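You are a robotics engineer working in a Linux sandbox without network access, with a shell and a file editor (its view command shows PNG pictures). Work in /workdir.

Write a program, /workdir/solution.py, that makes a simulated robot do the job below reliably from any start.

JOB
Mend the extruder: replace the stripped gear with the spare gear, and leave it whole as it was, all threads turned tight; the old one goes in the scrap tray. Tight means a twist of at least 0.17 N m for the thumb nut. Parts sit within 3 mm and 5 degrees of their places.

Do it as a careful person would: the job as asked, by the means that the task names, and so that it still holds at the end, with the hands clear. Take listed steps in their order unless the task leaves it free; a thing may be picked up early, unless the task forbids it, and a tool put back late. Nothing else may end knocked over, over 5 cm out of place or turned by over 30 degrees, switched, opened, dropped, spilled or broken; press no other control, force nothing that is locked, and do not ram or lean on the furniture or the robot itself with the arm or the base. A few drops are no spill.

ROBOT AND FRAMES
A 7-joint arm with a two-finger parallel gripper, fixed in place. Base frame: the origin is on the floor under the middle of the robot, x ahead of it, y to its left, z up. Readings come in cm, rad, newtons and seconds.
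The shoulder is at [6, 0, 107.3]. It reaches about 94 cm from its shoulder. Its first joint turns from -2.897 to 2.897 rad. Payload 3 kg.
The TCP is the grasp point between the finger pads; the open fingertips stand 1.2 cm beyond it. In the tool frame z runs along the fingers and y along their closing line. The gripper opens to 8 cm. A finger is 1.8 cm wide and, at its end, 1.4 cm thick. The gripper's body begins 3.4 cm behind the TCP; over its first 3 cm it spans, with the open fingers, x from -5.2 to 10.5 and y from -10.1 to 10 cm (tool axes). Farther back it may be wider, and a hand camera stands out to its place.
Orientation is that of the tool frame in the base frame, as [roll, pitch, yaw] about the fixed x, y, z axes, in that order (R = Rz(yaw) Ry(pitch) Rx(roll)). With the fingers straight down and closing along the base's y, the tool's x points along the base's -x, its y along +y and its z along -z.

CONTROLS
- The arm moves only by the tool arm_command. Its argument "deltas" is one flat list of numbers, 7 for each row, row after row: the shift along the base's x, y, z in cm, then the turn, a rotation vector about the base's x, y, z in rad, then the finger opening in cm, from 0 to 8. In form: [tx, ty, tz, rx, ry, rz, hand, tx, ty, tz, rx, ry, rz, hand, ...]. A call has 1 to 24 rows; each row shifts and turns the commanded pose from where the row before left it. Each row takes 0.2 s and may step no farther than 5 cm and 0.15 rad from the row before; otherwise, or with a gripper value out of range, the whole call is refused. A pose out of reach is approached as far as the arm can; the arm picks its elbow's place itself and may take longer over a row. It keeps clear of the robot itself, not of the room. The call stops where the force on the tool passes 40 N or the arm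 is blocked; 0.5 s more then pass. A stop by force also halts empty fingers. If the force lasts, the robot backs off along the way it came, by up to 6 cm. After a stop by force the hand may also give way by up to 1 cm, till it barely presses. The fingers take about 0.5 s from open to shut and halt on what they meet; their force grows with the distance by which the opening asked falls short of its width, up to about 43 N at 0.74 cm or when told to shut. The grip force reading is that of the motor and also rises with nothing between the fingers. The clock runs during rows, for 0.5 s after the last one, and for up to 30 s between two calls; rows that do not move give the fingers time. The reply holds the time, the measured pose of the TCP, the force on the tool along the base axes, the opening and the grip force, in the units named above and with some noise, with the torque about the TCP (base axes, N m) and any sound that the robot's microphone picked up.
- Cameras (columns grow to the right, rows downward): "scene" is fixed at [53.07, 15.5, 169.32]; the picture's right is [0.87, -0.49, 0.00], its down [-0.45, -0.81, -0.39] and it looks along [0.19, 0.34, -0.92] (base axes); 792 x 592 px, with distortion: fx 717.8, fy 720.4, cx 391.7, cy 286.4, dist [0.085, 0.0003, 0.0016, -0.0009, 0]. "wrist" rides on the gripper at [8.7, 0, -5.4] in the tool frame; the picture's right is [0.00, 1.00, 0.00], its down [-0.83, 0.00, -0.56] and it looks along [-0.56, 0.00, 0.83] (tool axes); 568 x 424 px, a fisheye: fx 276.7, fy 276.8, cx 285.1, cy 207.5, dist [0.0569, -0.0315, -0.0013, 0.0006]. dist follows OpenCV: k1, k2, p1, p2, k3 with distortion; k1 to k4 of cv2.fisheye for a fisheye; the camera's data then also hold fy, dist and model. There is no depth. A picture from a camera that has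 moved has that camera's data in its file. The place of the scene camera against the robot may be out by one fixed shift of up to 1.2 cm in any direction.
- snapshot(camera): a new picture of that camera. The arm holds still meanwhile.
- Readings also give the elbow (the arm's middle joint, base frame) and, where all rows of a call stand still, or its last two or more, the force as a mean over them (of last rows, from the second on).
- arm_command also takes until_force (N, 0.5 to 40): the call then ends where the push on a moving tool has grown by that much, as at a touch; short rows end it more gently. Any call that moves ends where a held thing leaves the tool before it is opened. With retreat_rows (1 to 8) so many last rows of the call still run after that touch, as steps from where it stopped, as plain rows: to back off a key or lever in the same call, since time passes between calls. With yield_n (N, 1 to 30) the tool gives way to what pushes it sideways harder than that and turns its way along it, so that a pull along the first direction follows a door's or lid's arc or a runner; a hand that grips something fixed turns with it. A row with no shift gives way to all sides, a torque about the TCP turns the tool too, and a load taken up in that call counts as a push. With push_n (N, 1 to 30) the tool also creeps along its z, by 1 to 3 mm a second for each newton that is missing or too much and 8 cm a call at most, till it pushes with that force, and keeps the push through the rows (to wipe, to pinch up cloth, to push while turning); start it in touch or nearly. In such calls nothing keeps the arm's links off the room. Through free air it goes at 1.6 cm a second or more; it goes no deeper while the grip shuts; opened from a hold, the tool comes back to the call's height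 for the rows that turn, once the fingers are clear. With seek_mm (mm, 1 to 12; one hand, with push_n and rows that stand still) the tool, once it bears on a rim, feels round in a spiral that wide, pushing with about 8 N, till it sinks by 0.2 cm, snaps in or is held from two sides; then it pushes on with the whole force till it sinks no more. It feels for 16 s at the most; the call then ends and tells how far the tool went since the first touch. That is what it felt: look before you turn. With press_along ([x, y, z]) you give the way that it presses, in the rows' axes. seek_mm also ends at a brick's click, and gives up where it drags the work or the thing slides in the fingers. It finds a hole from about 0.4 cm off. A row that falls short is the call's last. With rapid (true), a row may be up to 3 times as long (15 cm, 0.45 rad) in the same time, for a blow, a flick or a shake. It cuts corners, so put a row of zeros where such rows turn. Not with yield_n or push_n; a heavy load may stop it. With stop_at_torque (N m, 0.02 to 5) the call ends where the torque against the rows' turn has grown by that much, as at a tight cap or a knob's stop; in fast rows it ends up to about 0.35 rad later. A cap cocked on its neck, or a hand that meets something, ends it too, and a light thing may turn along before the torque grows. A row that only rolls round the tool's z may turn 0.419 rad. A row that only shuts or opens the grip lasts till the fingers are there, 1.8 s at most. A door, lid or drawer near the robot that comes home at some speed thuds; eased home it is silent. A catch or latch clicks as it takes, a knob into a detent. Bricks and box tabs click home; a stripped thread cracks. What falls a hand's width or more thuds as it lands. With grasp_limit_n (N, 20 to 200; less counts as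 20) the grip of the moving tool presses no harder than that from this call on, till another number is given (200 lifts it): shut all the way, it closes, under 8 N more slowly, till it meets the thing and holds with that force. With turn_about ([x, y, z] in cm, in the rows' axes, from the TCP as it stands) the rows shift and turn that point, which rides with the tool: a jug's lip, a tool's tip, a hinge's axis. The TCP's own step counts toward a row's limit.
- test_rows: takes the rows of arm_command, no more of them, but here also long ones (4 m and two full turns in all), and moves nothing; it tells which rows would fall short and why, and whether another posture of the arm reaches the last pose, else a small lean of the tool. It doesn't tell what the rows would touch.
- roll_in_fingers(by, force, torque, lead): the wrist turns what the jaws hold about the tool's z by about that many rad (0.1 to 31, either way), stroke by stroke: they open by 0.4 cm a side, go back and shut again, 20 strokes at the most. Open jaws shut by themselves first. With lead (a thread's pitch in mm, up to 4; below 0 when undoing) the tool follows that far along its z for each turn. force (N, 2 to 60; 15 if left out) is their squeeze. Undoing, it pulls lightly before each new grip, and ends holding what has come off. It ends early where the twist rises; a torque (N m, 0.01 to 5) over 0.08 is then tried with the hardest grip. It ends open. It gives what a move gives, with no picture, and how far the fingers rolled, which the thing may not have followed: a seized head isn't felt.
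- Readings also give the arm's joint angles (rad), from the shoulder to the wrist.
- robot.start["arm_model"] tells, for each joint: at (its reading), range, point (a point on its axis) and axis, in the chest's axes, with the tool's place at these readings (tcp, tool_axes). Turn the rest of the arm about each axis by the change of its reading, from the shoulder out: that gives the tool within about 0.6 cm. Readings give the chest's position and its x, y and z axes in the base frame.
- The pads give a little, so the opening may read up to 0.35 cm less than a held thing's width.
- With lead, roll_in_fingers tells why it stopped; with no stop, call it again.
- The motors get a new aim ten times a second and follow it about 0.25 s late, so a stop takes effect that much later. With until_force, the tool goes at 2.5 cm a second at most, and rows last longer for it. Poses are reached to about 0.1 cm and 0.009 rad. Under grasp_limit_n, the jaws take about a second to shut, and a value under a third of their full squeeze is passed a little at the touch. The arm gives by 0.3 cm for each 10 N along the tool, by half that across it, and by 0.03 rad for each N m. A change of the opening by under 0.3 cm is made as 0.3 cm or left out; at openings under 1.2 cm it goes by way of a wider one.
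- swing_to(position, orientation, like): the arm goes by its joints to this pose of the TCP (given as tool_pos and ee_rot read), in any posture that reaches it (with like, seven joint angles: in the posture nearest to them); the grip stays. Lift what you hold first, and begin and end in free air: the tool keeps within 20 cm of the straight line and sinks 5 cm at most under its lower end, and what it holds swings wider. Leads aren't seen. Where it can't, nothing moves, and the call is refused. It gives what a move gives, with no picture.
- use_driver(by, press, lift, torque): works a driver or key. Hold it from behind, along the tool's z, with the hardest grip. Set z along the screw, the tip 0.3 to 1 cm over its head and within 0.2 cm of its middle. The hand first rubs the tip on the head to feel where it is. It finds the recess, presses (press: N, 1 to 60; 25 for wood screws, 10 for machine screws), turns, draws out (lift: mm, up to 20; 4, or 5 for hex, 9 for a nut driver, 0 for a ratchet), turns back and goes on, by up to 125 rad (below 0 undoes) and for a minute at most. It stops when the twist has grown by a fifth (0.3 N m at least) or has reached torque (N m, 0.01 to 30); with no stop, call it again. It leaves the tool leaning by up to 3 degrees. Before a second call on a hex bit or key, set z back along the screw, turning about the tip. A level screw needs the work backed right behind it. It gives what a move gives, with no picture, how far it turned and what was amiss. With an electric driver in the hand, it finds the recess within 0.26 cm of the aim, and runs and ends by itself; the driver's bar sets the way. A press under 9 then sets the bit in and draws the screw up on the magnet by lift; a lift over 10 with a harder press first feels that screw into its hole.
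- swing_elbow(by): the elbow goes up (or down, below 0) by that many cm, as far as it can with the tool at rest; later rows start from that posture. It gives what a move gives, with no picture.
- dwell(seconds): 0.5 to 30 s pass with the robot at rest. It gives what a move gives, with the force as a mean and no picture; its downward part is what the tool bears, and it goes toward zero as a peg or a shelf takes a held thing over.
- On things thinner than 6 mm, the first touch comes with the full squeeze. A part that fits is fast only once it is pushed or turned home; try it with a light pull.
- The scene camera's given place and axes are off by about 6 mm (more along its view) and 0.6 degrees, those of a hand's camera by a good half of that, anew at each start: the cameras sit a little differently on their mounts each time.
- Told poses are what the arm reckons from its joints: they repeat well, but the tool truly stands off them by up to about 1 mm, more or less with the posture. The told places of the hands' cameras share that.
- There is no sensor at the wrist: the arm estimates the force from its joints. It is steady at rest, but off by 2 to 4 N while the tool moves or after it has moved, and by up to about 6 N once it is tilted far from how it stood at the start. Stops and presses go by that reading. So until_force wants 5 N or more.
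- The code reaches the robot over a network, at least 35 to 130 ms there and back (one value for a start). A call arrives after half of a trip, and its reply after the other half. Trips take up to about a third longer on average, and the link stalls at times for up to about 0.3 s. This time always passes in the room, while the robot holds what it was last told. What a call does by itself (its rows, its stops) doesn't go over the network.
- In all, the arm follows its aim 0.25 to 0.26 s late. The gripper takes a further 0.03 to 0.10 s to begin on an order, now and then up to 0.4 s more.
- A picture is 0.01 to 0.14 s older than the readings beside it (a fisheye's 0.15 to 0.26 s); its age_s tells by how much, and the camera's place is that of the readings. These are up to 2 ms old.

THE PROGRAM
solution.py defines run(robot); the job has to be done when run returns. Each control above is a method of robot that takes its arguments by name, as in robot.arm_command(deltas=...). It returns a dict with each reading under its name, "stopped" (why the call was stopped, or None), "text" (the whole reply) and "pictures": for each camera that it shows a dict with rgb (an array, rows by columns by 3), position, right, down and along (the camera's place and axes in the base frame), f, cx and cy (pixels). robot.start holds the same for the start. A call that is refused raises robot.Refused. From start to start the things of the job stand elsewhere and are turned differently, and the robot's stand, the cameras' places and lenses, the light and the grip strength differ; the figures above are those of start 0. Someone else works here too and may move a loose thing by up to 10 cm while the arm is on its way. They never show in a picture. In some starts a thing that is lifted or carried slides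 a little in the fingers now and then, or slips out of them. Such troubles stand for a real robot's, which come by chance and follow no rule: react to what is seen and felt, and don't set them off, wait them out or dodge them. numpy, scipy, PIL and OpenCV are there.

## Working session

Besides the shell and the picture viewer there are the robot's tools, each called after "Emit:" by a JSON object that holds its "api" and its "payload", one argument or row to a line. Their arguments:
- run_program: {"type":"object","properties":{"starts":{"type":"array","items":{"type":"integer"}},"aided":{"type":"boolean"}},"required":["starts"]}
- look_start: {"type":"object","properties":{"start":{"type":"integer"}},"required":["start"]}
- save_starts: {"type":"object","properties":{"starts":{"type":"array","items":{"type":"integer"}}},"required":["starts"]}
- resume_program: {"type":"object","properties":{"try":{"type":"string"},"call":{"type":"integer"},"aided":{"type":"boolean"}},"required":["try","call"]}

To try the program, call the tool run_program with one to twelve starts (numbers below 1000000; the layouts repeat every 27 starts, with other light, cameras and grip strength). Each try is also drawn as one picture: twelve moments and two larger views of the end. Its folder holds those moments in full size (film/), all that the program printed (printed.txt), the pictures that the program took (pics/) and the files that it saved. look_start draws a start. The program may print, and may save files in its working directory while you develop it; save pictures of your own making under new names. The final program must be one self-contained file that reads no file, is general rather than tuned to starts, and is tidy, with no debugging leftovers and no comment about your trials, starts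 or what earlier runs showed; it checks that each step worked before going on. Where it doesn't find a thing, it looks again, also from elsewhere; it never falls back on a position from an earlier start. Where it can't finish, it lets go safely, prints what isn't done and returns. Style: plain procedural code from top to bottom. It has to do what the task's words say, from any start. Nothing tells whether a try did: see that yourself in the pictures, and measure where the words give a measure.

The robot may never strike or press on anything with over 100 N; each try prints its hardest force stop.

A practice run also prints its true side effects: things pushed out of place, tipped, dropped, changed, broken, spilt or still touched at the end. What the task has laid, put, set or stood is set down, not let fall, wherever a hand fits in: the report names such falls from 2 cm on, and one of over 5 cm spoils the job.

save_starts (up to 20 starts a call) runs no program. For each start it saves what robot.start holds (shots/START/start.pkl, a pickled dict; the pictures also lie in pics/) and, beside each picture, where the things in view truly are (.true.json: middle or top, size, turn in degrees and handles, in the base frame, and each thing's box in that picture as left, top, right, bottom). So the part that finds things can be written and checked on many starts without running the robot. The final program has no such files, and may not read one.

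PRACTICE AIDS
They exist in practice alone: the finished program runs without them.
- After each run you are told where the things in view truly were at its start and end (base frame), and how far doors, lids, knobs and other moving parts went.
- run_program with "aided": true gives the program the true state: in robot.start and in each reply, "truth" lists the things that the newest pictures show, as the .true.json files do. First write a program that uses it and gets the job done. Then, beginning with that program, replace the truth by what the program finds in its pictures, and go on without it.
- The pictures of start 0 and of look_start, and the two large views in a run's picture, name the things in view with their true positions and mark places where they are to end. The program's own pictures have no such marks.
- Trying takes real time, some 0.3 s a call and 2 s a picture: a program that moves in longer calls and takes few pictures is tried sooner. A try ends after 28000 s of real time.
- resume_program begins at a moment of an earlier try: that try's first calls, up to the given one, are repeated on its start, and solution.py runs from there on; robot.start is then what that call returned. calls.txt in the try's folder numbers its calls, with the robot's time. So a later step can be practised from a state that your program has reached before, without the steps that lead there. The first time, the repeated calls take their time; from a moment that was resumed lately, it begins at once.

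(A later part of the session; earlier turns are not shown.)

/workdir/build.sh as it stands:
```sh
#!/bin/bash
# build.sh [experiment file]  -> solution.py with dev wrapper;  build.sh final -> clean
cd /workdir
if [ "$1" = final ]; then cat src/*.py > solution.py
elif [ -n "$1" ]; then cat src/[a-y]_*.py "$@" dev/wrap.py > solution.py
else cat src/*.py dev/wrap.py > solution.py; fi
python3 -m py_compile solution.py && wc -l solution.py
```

```bash
cd /workdir && cat src/g_handling.py
```

```text
# ---------------------------------------------------------------- handling the parts

STROKE = 3.0                   # of the wrist, in turning a nut
THREAD = 0.6                   # how far a nut rises till it is free
LEAD = 0.1 / (2 * np.pi)       # of the nuts' thread, for each rad


def cover_hold():
    """Of the two ways to hold the cover, the one that is easier on the wrist."""
    return wrap(seat_heading("spacer", 0) - state["at"]["stand"][3])


def over_seat(name, hold):
    """Bring the hand over a part's seat, as the hand camera shows that from there."""
    seen = False
    for _ in range(6):
        place = np.array([*seat_of(name)[:2], CARRY])
        heading = bearing_of(place) + hold if "nut" in name else seat_heading(name, hold)
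        if seen and np.linalg.norm(place - state["tcp"]) < 0.6:
            return settle(place, heading, 0.0)
        travel(place, heading, 0.0, None if state["held"] else GRIPS[name][2])
        seen = sight(look(), "stand")
        if not seen:
            need("stand")
    raise Mishap("the extruder does not stay in its place")


def grasp(name, place, widths=None, force=25):
    """From over a part, go down round it and shut the fingers; they have to halt between two widths."""
    least, most = widths or (GRIPS[name][1] - 0.2, GRIPS[name][1] + 0.2)
    heading, lean = state["heading"], state["lean"]
    if feel_to(place[2]):
        raise Mishap(f"the fingers met something on their way to the {name}")
    settle(place, heading, lean)
    set_grip(0, force)
    if not least < state["reading"]["grip_width"] < most:
        raise Mishap(f"the fingers did not get hold of the {name}")


def let_go(name):
    state["held"] = None
    set_grip(GRIPS[name][2])


def nut_stroke(name, angle, turn=0.38, **options):
    """Turn the gripped nut along its thread. Returns why that was stopped, if it was."""
    begin = state["heading"]
    stopped = follow(line(state["aim"] + angle * LEAD * UP, begin + angle, turn=turn), **options)
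    state["raised"][name] = np.clip(state["raised"][name] + LEAD * wrap(state["heading"] - begin), 0, THREAD)
    # A nut that is gripped off its middle pulls the hand aside by twice that much in half a turn.
    state["at"]["stand"][:2] += 0.5 * (state["tcp"] - state["aim"])[:2]
    return stopped


def regrip_nut(name, heading, force):
    opening = GRIPS[name][2] - 0.2
    place = seat_of(name) + (GRIPS[name][0] + state["raised"][name]) * UP
    back = line(place, heading, 0.0, opening, turn=0.38, rest=2)
    stopped = follow(line(opening=opening) + back + [(*back[-1][:3], 0)], grasp_limit_n=force)
    if stopped or abs(state["reading"]["grip_width"] - GRIPS[name][1]) > 0.2:
        raise Mishap(f"the fingers lost the {name}")


def undo_nut(name):
    """Turn the gripped nut, stroke by stroke, until it follows a light pull."""
    first = state["heading"]
    state["loose"].add(name)
    for _ in range(30):
        if nut_stroke(name, STROKE):
            raise Mishap(f"the {name} jammed")
        threaded, before = state["aim"], state["tcp"][2]
        if state["raised"][name] >= THREAD:
            for pull in (0.45, 1.0):
                move(threaded + pull * UP, step=0.2, rest=2)
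                if state["tcp"][2] - before < pull - 0.17:
                    break
            else:
                return
            move(threaded)
        regrip_nut(name, first, 30)
    raise Trouble(f"the {name} does not come off")


def do_up_nut(name):
    """Run the gripped nut down its stud, and turn it until it has twice stood a twist well over that asked.

    The torque reading is noisy, so a stop counts only once the nut has been turned down the whole thread.
    """
    first, firm = state["heading"], 0
    move(state["aim"] - 0.08 * UP)
    for _ in range(40):
        if firm == 0:
            stopped = nut_stroke(name, -STROKE, stop_at_torque=0.25)
        else:
            stopped = nut_stroke(name, -0.8, 0.05, stop_at_torque=0.33)
        if stopped and "torque" not in stopped:
            raise Mishap(f"the {name} jammed")
        firm = firm + 1 if stopped and state["raised"][name] < 0.005 else 0
        if firm == 3:
            return state["loose"].discard(name)
        regrip_nut(name, first, 200 if firm else 30)
    raise Mishap(f"the {name} does not come tight")


def take_off(name):
    over_seat(name, -STROKE / 2 if "nut" in name else cover_hold() if name == "cover" else holds_of(name)[0])
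    grasp(name, seat_of(name) + (GRIPS[name][0] + state["raised"][name]) * UP, force=60 if "nut" in name else 30)
    if "nut" in name:
        undo_nut(name)
    state["hold"] = state["heading"] - state["at"]["stand"][3] - state["fitted"].pop(name)
    state["held"] = name
    if feel_to(CARRY):
        raise Mishap(f"the {name} sticks on its way up")


def lost(name):
    """Count a part as fallen, at its last place."""
    state["fallen"] = state["at"].pop(name)[:3]
    return Mishap(f"the {name} does not stand where the hand can take it")


def pick_up(name):
    if not find(name):
        raise lost(name)
    for _ in range(5):
        plan = plan_grip(name)
        if plan is None:
            raise lost(name)
        place, heading, lean = plan
        if np.linalg.norm(place + 6 * UP - state["tcp"]) < 0.5 and abs(wrap(heading - state["heading"])) < 0.1:
            settle(place + 6 * UP, heading, lean)
            grasp(name, place)
            state.update(held=name, hold=heading - state["at"].pop(name)[3])
            return
        travel(place + 6 * UP, heading, lean, GRIPS[name][2])
        if not sight(look(), name) and not find(name):
            break
    raise lost(name)


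def feel_for_table(z, slack):
    """Lower the held part until it touches, which it has to do within some slack over a height of the TCP."""
    if feel_to(z + slack):
        obstacle = [mark(disc(1.5, state["tcp"][:2]), TABLE + 2, "obstacle")]
        state["heights"] = np.maximum(state["heights"], heights_of(obstacle))
        raise Mishap(f"something lies where the {state['held']} was to be set down")
    feel_to(max(z - 0.8, lowest_height(state["lean"]) - 0.2), 5, 0.2)


def park(name):
    """Set the held part down on bare table."""
    lean = state["lean"] if abs(state["lean"]) > 0.1 else 0.0
    plan = plan_parking(name, lean)
    if plan is None:
        raise Trouble(f"there is no room on the table for the {name}")
    place, heading = plan
    travel(place + 6 * UP, heading, lean, None)
    feel_for_table(place[2], 1.2)
    let_go(name)
    note(name, [*(place - grip_offset(name, heading, lean))[:2], TABLE, heading - state["hold"]])
    move(state["aim"] + 6 * UP, step=2.0, rest=3)
    if not sight(look(), name) and not find(name):
        raise lost(name)


def scrap(name):
    """Lay the held gear in the tray."""
    need("tray")
    plan = plan_scrapping()
    if plan is None:
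        raise Trouble("the tray is out of reach")
    place, heading = plan
    travel(place + 6 * UP, heading, 0.0, None)
    tray = state["at"]["tray"]
    if not sight(look(), "tray") or np.linalg.norm(state["at"]["tray"][:2] - tray[:2]) > 0.5:
        raise Mishap("the tray has moved")
    if feel_to(place[2] + 1.2):
        raise Mishap("the hand does not get down to the tray")
    feel_to(place[2] - 0.3, 5, 0.2)
    let_go(name)
    move(state["aim"] + 6 * UP, step=2.0, rest=3)
    laid = [*place[:2], TABLE + TRAY_FLOOR, heading - state["hold"]]
    pose, share = fit_pose([among_others(look(), name, TABLE + 2.5)], name, laid, (4, 3.5, 2, 2))
    if share < 0.3 or not in_tray(pose):
        state["fallen"] = place
        if locate(name) is None or not in_tray(state["fallen"]):
            raise Mishap(f"the {name} is not in the tray")
    state.update(scrapped=True, fallen=None)


def thread_on(name):
    """From over its seat, feel the held part down its axle or stud, and its teeth into mesh."""
    heading, nut = state["heading"], "nut" in name
    home = seat_of(name) + (GRIPS[name][0] + THREAD * nut) * UP
    tip = TABLE + (11.0 if nut or name == "cover" else 9.8) + GRIPS[name][0]
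    misses = [(0, 0), (0.08, 0), (-0.08, 0), (0, 0.08), (0, -0.08), (0.16, 0), (-0.16, 0)]
    turns = [0, 1, -1, 2, -2, 3, -3]
    pitch = 2 * np.pi / (28 if name == "spare gear" else 32)
    feel_to(tip + 0.4)
    while misses and turns:
        settle(np.array([*(home[:2] + turned(misses[0], heading)), state["aim"][2]]), heading + turns[0] * pitch / 7, 0.0)
        if not feel_to(home[2] - 0.7, 6, 0.25):
            break
        short = state["tcp"][2] - home[2]
        if short < 0.2:
            return turns[0] * pitch / 7
        (turns if "gear" in name and short < 1.3 else misses).pop(0)
        move(np.array([*state["aim"][:2], state["aim"][2] + 0.35]))
    return None


def is_seated(views, name):
    raised = height_on_seat(views, name)
    return raised is not None and raised < 0.5


def put_on(name):
    """Put the held part in its place on the extruder."""
    turn, nut = None, "nut" in name
    if abs(state["lean"]) < 0.1:
        over_seat(name, STROKE / 2 if nut else state["hold"])
        turn = thread_on(name)
    if turn is None:
        feel_to(CARRY, 12)
        park(name)
        raise Mishap(f"the {name} has to be gripped anew")
    state["fitted"][name], state["raised"][name], state["held"] = turn, THREAD * nut, None
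    if nut:
        do_up_nut(name)
    let_go(name)
    move(np.array([*state["aim"][:2], CARRY]), step=2.5, rest=3)
    if not nut and not is_seated([look()], name) and not is_seated(look_round(seat_of(name)), name):
        raise Mishap(f"the {name} does not sit in its place")


def drag_stand(goal):
    """Slide the whole extruder over the table by its cover."""
    if np.linalg.norm(goal[:2] - state["at"]["stand"][:2]) < 0.8:
        return
    over_seat("cover", cover_hold())
    grasp("cover", seat_of("cover") + GRIPS["cover"][0] * UP, force=30)
    move(state["aim"] + (*(goal[:2] - state["at"]["stand"][:2]), 0), step=0.3, rest=2)
    let_go("cover")
    state["at"]["stand"][:2] = goal[:2]
    need("stand")
    if np.linalg.norm(goal[:2] - state["at"]["stand"][:2]) > 0.8:
        raise Mishap("the extruder did not follow the hand")
```

```bash
cd /workdir && cat src/h_fallen.py src/z_run.py
```

```text
# ---------------------------------------------------------------- parts that have fallen
# A fallen part may lie any way up, so its pose is a matrix.

REVERSIBLE = ("cover", "spacer", "bearing")
LEANS = np.array([-1.0, -0.9, -0.75, -0.6, -0.45, -0.3, -0.15, 0.0, 0.15, 0.3, 0.4])


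def toothless(name):
    return [(disc(np.linalg.norm(outline, axis=1).mean()) if len(outline) > 60 else outline, *rest)
            for outline, *rest in SHAPES[name]]


def widest_of(name):
    """The middle of a part's widest prism, and the width of that."""
    outline, low, high, _, _ = max(toothless(name), key=lambda prism: prism[0].max())
    return UP * (low + high) / 2, 2 * outline[:, 1].max()


def tilt_of(name, axis):
    return np.arccos(np.clip(abs(axis[2]) if name in REVERSIBLE else axis[2], -1, 1))


def upright_pose(matrix):
    return np.array([*matrix[:2, 3], TABLE, np.arctan2(matrix[1, 0], matrix[0, 0])])


def lies_over(name, place, half_size):
    pose = state["at"][name]
    return (abs(turned(place[:2] - pose[:2], -pose[3])) < half_size).all()


def in_tray(place):
    return lies_over("tray", place, (4.2, 4.7))


def rested(name, matrix):
    """A pose near the table, with the part's lowest point put on what lies beneath that."""
    corners, matrix = corners_of(SHAPES[name], matrix), matrix.copy()
    lowest = corners[corners[:, 2].argmin()]
    if lowest[2] < TABLE + 2:
        floor = 0.8 if lies_over("stand", lowest, (8.5, 5.0)) else TRAY_FLOOR * in_tray(lowest)
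        matrix[2, 3] += TABLE + floor - lowest[2]
    return matrix


def share_of(views, name, matrix, blur):
    """How well a pose suits the three views that it suits best."""
    return np.sort([compare(view, toothless(name), seen_from(view, matrix), blur)[0] for view in views])[-3:].mean()


def fit_freely(views, name, matrix, blurs, shift=(1, 1, 1), turn=0.4):
    middle = widest_of(name)[0]
    twist = fit(views, toothless(name), lambda view, twist: seen_from(view, matrix @ nudge(twist, middle)),
                np.zeros(6), [*shift, turn, turn, turn / 2 * (name == "cover")], blurs)[0]
    return matrix @ nudge(twist, middle)


def height_on_seat(views, name):
    """How far over its seat the views show a part on its axle or stud; None if they do not show it there."""
    seat = seat_of(name)
    views = [among_others(view, name, seat[2] + 2.5) for view in views]
    matrix = max((frame((*(seat + z * UP), state["at"]["stand"][3])) for z in (0, 0.5, 1, 1.5, 2)),
                 key=lambda matrix: share_of(views, name, matrix, 3.5))
    matrix = fit_freely(views, name, matrix, (3.5, 2, 2), (0.1, 0.1, 0.5), 0.02)
    shown = share_of(views, name, matrix, 2) > 0.35 and max(colour_shown(view, name, matrix) for view in views) > 0.3
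    return max(matrix[2, 3] - seat[2], 0) if shown and np.linalg.norm(matrix[:2, 3] - seat[:2]) < 0.4 else None


def unaccounted(view, colour):
    """A view in which a colour counts only as far as the known things do not account for it."""
    known, alike = among_others(view, None, np.inf)["backdrop"][1::3, 1::3], likeness(view, colour)
    usual = np.bincount(known.ravel(), (alike * view["usable"]).ravel()) / (np.bincount(known.ravel(), view["usable"].ravel()) + 1)
    usual[0] = 0
    return dict(view, **{colour: np.clip(alike - ndimage.maximum_filter(usual[known], 5), 0, 1).astype(np.float32)})


def likely_places(views, name, centre, reach):
    """Rough poses of patches of a part's colour at any height, the likeliest first."""
    colour, _, half_size, rounding = PATCHES[name]
    views, found = [unaccounted(view, colour) for view in views], []
    for z in (0.8, 1.8, 3, 4.5, 6.3, 7.5, 9, 10.5):
        for pose, score in spot(views, colour, z, half_size, rounding, centre, reach):
            cluttered = state["heights"][tuple(cells(pose)[::-1])] > 0
            distance = np.linalg.norm(pose[:2] - centre[:2])
            if radius_of(pose) < 92 and pose[:2] @ state["edge"][0] > state["edge"][1] - 2:
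                found.append((pose + (0, 0, z, 0), score - 0.5 * cluttered - 0.2 * distance / reach))
    poses = []
    for pose, _ in sorted(found, key=lambda found: -found[1]):
        if all(np.linalg.norm((pose - other)[:3] * (1, 1, 0.4)) > 1 + rounding for other in poses):
            poses.append(pose)
    return poses


def fit_fallen(views, name, rough):
    """The pose, any way up, in which a part near a rough place suits the views best; and how well it does."""
    views, middle = [among_others(view, name, rough[2]) for view in views], widest_of(name)[0]
    start = frame(rough - (*middle, 0))
    if name == "cover":
        tips = [(0, 0), (0.4, 0), (0.4, np.pi), (0.6, np.pi / 2), (0.6, -np.pi / 2)]
    else:
        tips = [(0, 0), (np.pi, 0)] + [(tilt * np.pi / 4, way * np.pi / 4) for tilt in (1, 2, 3) for way in range(8)]
        start = fit_freely(views, name, start, (8, 6, 5), turn=0)
    starts = [start @ nudge(np.array([0, 0, 0, *(tilt * unit(way + np.pi / 2)), 0]), middle) for tilt, way in tips]
    likeliest = {0, *np.argsort([share_of(views, name, matrix, 3.5) for matrix in starts])[-3:]}
    best = max((fit_freely(views, name, starts[k], (5, 3.5, 3.5, 3.5)) for k in likeliest),
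               key=lambda matrix: share_of(views, name, matrix, 3.5))
    flipped = best @ nudge(np.array([0, 0, 0, 0, np.pi, 0]), middle)
    both_ways = [rested(name, fit_freely(views, name, matrix, (3.5, 2, 2, 2))) for matrix in (best, flipped)]
    return max(((matrix, share_of(views, name, matrix, 2)) for matrix in both_ways), key=lambda fitted: fitted[1])


def make_out(views, name, centre):
    """The pose of a fallen part in the views of a place, or None."""
    best = (None, 0.33)
    for rough in likely_places(views, name, centre, 16)[:6]:
        matrix, share = fit_fallen(views, name, rough)
        in_the_open = not lies_over("stand", matrix[:3, 3], (10.0, 6.5))
        coloured = np.mean([colour_shown(view, name, matrix) for view in views]) > 0.15
        if share > max(best[1], 0.5 * in_the_open) and coloured:
            best = (matrix, share)
        if best[1] > 0.65:
            break
    return best[0]


def locate(name):
    """The pose of the fallen part, sought round its last place and then all over the bench; None if it is on its seat."""
    tried, centre = [], state["grid"].mean((0, 1))
    for aside in (0.0, 0.0, 0.3, -0.3, 0.15, -0.15, 0.0, 0.0):
        place = state["fallen"]
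        views = look_round(place)
        raised = height_on_seat(views, name) if np.linalg.norm(place[:2] - seat_of(name)[:2]) < 12 else None
        if raised is not None:
            state["fitted"][name], state["raised"][name], state["fallen"] = 0.0, raised, None
            return None
        matrix = make_out(views, name, place)
        if matrix is None:
            tried.append(place)
            poses = likely_places(survey(bearing_of(centre) + aside), name, centre, 45) + [seat_of(name), place]
            state["fallen"] = max(poses, key=lambda pose: all(np.linalg.norm(pose[:2] - old[:2]) > 5 for old in tried))[:3]
            continue
        state["fallen"] = matrix[:3, 3]
        if np.linalg.norm(matrix[:2, 3] - place[:2]) < 6:
            return matrix
    raise Trouble(f"the {name} fell and was not found")


def plan_salvage(name, matrix, room, margin):
    """The place, heading, lean and opening for gripping a fallen part across its width, so that it can be righted."""
    axis, best = matrix[:3, 2], (-np.inf, None)
    by_small_wheel = name in ("stripped gear", "spare gear") and axis[2] > 0.95
    middle, width = (1.6 * UP, GRIPS[name][1]) if by_small_wheel else widest_of(name)
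    shifts, depths = np.reshape(np.meshgrid([-6.2, -3, 0, 3, 6.2] if name == "cover" else [0], np.arange(-0.4, 0.7, 0.1)), (2, -1))
    tips = matrix[:3] @ (*middle, 1) + shifts[:, None] * matrix[:3, 0] - depths[:, None] * UP
    for heading in np.arange(0, 2 * np.pi, np.pi / 24):
        skew = abs(matrix[:2, 0 if name == "cover" else 2] @ unit(heading + np.pi / 2))
        for lean in LEANS if skew < 0.3 else ():
            axes = tool_axes(heading, lean)
            tilt = min(tilt_of(name, tool_axes(0, other) @ axes.T @ axis) for other in LEANS[1:])
            places = tips - 1.2 * axes[:, 2]
            bite = depths + 0.45 * abs(axis[2]) + 0.6 * abs(np.sin(lean))
            for gap in (1.4, 0.8):
                free = clearance(room, places - 0.1 * UP, heading, lean, width + gap)
                score = (np.minimum(free, 1.5) + gap + 2 * np.minimum(bite, 0.7)
                         - 4 * tilt - 4 * skew - 0.5 * abs(lean) - 0.1 * abs(shifts))
                score[(free < margin) | (bite < 0.25) | ~within_reach(places, heading, lean)] = -np.inf
                if score.max() > best[0]:
                    best = (score.max(), (places[score.argmax()], heading, lean, width + gap))
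    return best[1]


def salvage(name, matrix):
    """Take a fallen part up from wherever it lies.

    The map errs on the high side, so where it leaves no room the hand feels its way into less.
    """
    clear_map(name, upright_pose(matrix))
    for tallest, margin in ((np.inf, 0.4), (7, 0.4), (7, -0.6), (2, -0.6)):
        plan = plan_salvage(name, matrix, free_room(name, headroom=0, tallest=tallest), margin)
        if plan:
            break
    else:
        raise Trouble(f"the hand cannot get at the fallen {name}")
    place, heading, lean, opening = plan
    travel(np.array([*place[:2], max(place[2] + 3, CARRY - 1)]), heading, lean, opening)
    grasp(name, place, (GRIPS[name][1] - 0.5, opening - 0.3))
    axes = tool_axes(heading, lean)
    state["held"], state["hold"] = name, 0.0
    state["in hand"] = np.c_[axes.T @ matrix[:3, :3], axes.T @ (matrix[:3, 3] - place)]
    if feel_to(max(place[2] + 3, CARRY), 12):
        raise Mishap(f"the {name} sticks on its way up")


def lay_down(name):
    """Set the salvaged part down on bare table, as nearly upright as the hand can lean."""
    def touch_height(lean):
        return TABLE - corners_of(SHAPES[name], tool_axes(0, lean) @ state["in hand"])[:, 2].min()

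    def cost(lean):
        gap = max(lowest_height(lean) - touch_height(lean), 0)
        return tilt_of(name, tool_axes(0, lean) @ state["in hand"][:, 2]) + 0.2 * gap + 9 * (gap > 1.5)

    for lean in sorted(LEANS, key=cost):
        plan = plan_parking(name, lean, (tool_axes(0, lean) @ state["in hand"])[0, 3])
        if plan:
            break
    else:
        raise Trouble(f"there is no room on the table for the {name}")
    place, heading = plan
    height = max(touch_height(lean), lowest_height(lean))
    travel(np.array([*place[:2], height + 4]), heading, lean, None)
    feel_for_table(height, 1.5)
    state["held"], state["fallen"] = None, place + tool_axes(heading, lean) @ state["in hand"][:, 3]
    set_grip(min(state["reading"]["grip_width"] + 2.0, 8.0))
    rise()


def retrieve(name):
    """Find a part that has fallen, and see to it that it stands upright on bare table."""
    for _ in range(8):
        salvaged = state["held"]
        if salvaged:
            lay_down(name)
        matrix = locate(name)
        if matrix is None:
            take_off(name)
            return park(name)
        if salvaged and tilt_of(name, matrix[:3, 2]) < 0.2 and matrix[2, 3] < TABLE + 2:
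            state["fallen"] = None
            return note(name, upright_pose(matrix))
        salvage(name, matrix)
    raise Trouble(f"the {name} does not stand upright")


# ---------------------------------------------------------------- the job

IN_THE_WAY = ["first nut", "second nut", "cover", "spacer", "bearing", "drive gear"]


def begin(robot):
    state.clear()
    state.update(robot=robot, mount=np.zeros(6), opening=8.0, held=None, fallen=None, edge=None, at={},
                 loose=set(), scrapped=False)
    state["fitted"] = {name: 0.0 for name in SEATS if name != "spare gear"}
    state["raised"] = {name: 0.0 for name in SEATS}
    take_reading(robot.start)
    aim_from_reading()
    camera = robot.start["pictures"]["wrist"]
    state["camera place"] = (np.array(camera["position"]) - state["tcp"]) @ state["tcp axes"]
    state["camera axes"] = np.array([camera["right"], camera["down"], camera["along"]]) @ state["tcp axes"]


def recover():
    """After a mishap, see what the hand still holds and get it clear."""
    if state["held"] and state["reading"]["grip_width"] < GRIPS[state["held"]][1] - 0.6:
        state["held"], state["fallen"] = None, state["tcp"].copy()
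    if not state["held"] and state["opening"] == 0:
        set_grip(min(state["reading"]["grip_width"] + 1.2, 8))
    feel_to(max(CARRY, state["aim"][2]), 15)


def persist(step, *arguments):
    """Do a step, beginning it again after any mishap."""
    for attempt in range(9):
        try:
            if attempt:
                recover()
            return step(*arguments)
        except Mishap as mishap:
            print(f"Trying again: {mishap}.")
    raise Trouble("the same step went wrong again and again")


def bring(name, deliver):
    """Take a part from wherever it is, and deliver it."""
    if state["fallen"] is not None:
        retrieve(name)
        if deliver is park:
            return
    if name in state["fitted"]:
        take_off(name)
    elif state["held"] != name:
        pick_up(name)
    deliver(name)


def get_ready():
    """Find the things, and bring the spare gear and the extruder into easy reach."""
    persist(get_to_know_bench)
    persist(need, "tray")
    persist(need, "spare gear")
    home = state["home"] = state["at"]["stand"].copy()
    too_far = max(radius_of(seat_of(name)) for name in ("first nut", "second nut")) - 79.0
    working_place = polar(radius_of(home) - max(too_far, 0), bearing_of(home), TABLE)
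    state["at"]["stand"][:3] = working_place
    plan = plan_grip("spare gear")
    state["at"]["stand"][:3] = home[:3]
    if plan is None or plan[2]:
        persist(bring, "spare gear", park)
    persist(drag_stand, working_place)


def get_rid_of_stripped_gear():
    """Scrap the stripped gear; should it get out of the hand's reach on its way, the extruder is built up all the same."""
    try:
        persist(bring, "stripped gear", scrap)
    except Trouble as trouble:
        if state["held"] or state["fallen"] is None:
            raise
        print(f"Going on, although {trouble}.")
        state["scrapped"], state["fallen"] = in_tray(state["fallen"]), None


def mend():
    get_ready()
    for name in IN_THE_WAY:
        persist(bring, name, park)
    get_rid_of_stripped_gear()
    for name in ["spare gear", *reversed(IN_THE_WAY)]:
        persist(bring, name, put_on)
    persist(drag_stand, state["home"])
    follow(line(polar(55, bearing_of(state["home"]), 104), bearing_of(state["home"]), 0.0))


def stand_down():
    """Put down whatever the hand holds, and get it clear."""
    recover()
    if state["held"]:
        (park if state["fallen"] is None else lay_down)(state["held"])
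    rise()


def run(robot):
    begin(robot)
    try:
        mend()
    except (Trouble, Mishap) as trouble:
        print(f"Giving up: {trouble}.")
        try:
            persist(stand_down)
        except Trouble as trouble:
            print(f"The hand is not clear: {trouble}.")
    left = [] if state["scrapped"] else ["the stripped gear is not in the tray"]
    left += [f"the {name} is not fitted" for name in ["spare gear", *IN_THE_WAY] if name not in state["fitted"]]
    left += [f"the {name} is not tight" for name in state["loose"]]
    print("Not done: " + "; ".join(left) + "." if left else "The extruder is mended.")
```

```bash
cd /workdir && cat dev/wrap.py
```

```text
# ======== dev wrapper
import pickle as _pk, time as _time, traceback as _tb, sys as _sys, copy as _copy
LOG = []; _out = []
NM = {'first nut': 'thumb nut', 'second nut': 'thumb nut', 'cover': 'gear cover', 'spacer': 'axle spacer', 'bearing': 'thrust bearing', 'tray': 'scrap tray', 'stand': 'extruder stand'}
def _stack():
    f = _sys._getframe(2); names = []
    while f:
        n = f.f_code.co_name
        if n in globals() and not n.startswith('_') and n not in ('run', 'mend', 'follow', 'bring', 'persist'): names.append(n + (':' + f.f_locals['name'] if isinstance(f.f_locals.get('name'), str) and n in ('take_off', 'pick_up', 'park', 'scrap', 'put_on', 'find') else ''))
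        f = f.f_back
    return '/'.join(names[::-1])
def _say(*a):
    _out.append('%d %.0fs ' % (len(LOG) - 1, state['reading']['time_s']) + ' '.join(str(x) for x in a))
def _snap_state():
    return _copy.deepcopy({k: v for k, v in state.items() if k not in ('robot', 'reading', 'grid', 'heights')})
class Proxy:
    def __init__(s, robot):
        s._r = robot; s.start = robot.start; s.Refused = robot.Refused; LOG.append(('start', robot.start)); s.truth = robot.start.get('truth', [])
    def __getattr__(s, name):
        f = getattr(s._r, name)
        def call(**kw):
            r = f(**kw)
            q = dict(r); q['call'] = (name, kw); q.pop('text', None)
            if name == 'snapshot':
                q['state'] = _snap_state()
                q['pictures'] = {c: dict(p, rgb=cv2.imencode('.png', p['rgb'])[1]) for c, p in r['pictures'].items()}
            for k in ('chest position', 'chest axes'): q.pop(k, None)
            LOG.append((_stack(), q))
            if r.get('truth'): s.truth = r['truth']
            odd = {k: v for k, v in r.items() if k not in _KNOWN and not k.startswith('stopped in')}
            if odd or (r.get('stopped') and 'as was asked' not in r['stopped'] and 'amount asked' not in r['stopped']): _say('!!', LOG[-1][0], r.get('stopped'), odd)
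            return r
        return call
_KNOWN = ['stopped', 'text', 'time_s', 'tool_pos', 'ee_rot', 'ft_force', 'torque', 'grip_width', 'finger_force', 'joint angles', 'elbow', "joints allow a turn about the tool's z of", 'chest position', 'chest axes', 'truth', 'pictures', 'mean force', 'stops so far', 'taken']
def truth(name, near=None):
    T = [t for t in state['robot'].truth if t['name'] == NM.get(name, name) and 'centre' in t]
    if not T: return None
    t = min(T, key=lambda t: 0 if near is None else np.linalg.norm(np.array(t['centre'][:2]) - near[:2]))
    return np.array([*t['centre'][:2], t['foot_top_z'][0], np.radians(t['yaw']), t.get('tilt', 0)])
def _spy(fn, after):
    f = globals()[fn]
    def _w(*a, **k):
        r = f(*a, **k); after(r, *a, **k); return r
    globals()[fn] = _w
_last = {}
def _a_fit(r, views, name, guess, blurs, *a): _last['share'] = r[1]
def _a_sight(r, view, name):
    p = state['at'][name]; t = truth(name, p)
    e = '' if t is None else 'err %s yaw %.1f tilt %s' % (turned(p[:2] - t[:2], -view['hand'][3]).round(2), np.degrees(wrap(p[3] - t[3], TURNS.get(name, (1e-9,))[0])), t[4])
    _say('sight', name, 'OK' if r else 'FAILED', 'z %.0f share %.2f' % (view['hand'][2], _last['share']), p.round(2), e)
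_spy('fit_pose', _a_fit); _spy('sight', _a_sight)
def _tt(name, near):
    T = [t for t in state['robot'].truth if t['name'] == NM.get(name, name) and 'centre' in t]
    if not T: return ''
    t = min(T, key=lambda t: np.linalg.norm(np.array(t['centre'][:2]) - near[:2])); return 'TRUE %s foot %s tilt %s' % (t['centre'], t['foot_top_z'][0], t.get('tilt'))
def _a_share(r, *a): _last['sh'] = r
_spy('share_of', _a_share)
_spy('height_on_seat', lambda r, v, name: _say('onseat', name, len(v), r if r is None else round(r, 2), 'share %.2f' % _last['sh'], _tt(name, seat_of(name))))
_spy('fit_fallen', lambda r, v, name, p: _say('fallen?', name, p.round(1), '->', (r[0] @ (*widest_of(name)[0], 1))[:3].round(1), 'tilt %.0f share %.2f' % (np.degrees(np.arccos(r[0][2, 2])), r[1]), _tt(name, p)))
_spy('plan_salvage', lambda r, name, m, room, margin: _say('salvage', name, margin, r and (r[0].round(1), np.round(r[1:], 2))))
_spy('calibrate', lambda r, s: _say('calib', len(r), (state['mount'] * [1, 1, 1, 1e3, 1e3, 1e3]).round(2)))
_spy('feel_to', lambda r, z, *a: r and _say('touch', _stack(), 'goal %.2f' % z, state['tcp'], state['reading']['ft_force']))
_spy('plan_parking', lambda r, *a: _say('parking', a[0], r and (r[0].round(1), '%.2f lean %.2f' % (r[1], a[1]))))
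for _n in ('take_off', 'pick_up', 'park', 'scrap', 'put_on', 'undo_nut', 'do_up_nut', 'thread_on', 'retrieve', 'lay_down'):
    _spy(_n, lambda r, name, _n=_n: _say('done', _n, name, r if r is not None else '', state['tcp'], 'share %.2f' % _last['share'] if _n == 'scrap' else ''))
_print = print
def print(*a):
    _say('>>', *a); _print(*a)
_run = run
def run(robot):
    np.set_printoptions(precision=2, suppress=True, linewidth=200)
    t0 = _time.time()
    try:
        _run(Proxy(robot))
    finally:
        _pk.dump(LOG, open('log.pkl', 'wb')); open('trace.txt', 'w').write('\n'.join(_out) + '\n')
        _print('real %.0f cpu %.0f sim %.0f calls %d' % (_time.time() - t0, _time.process_time(), state['reading']['time_s'], len(LOG)))
```

```bash
cd /workdir && cp -r src src_v7 && ./build.sh
```

```text
1647 solution.py
```

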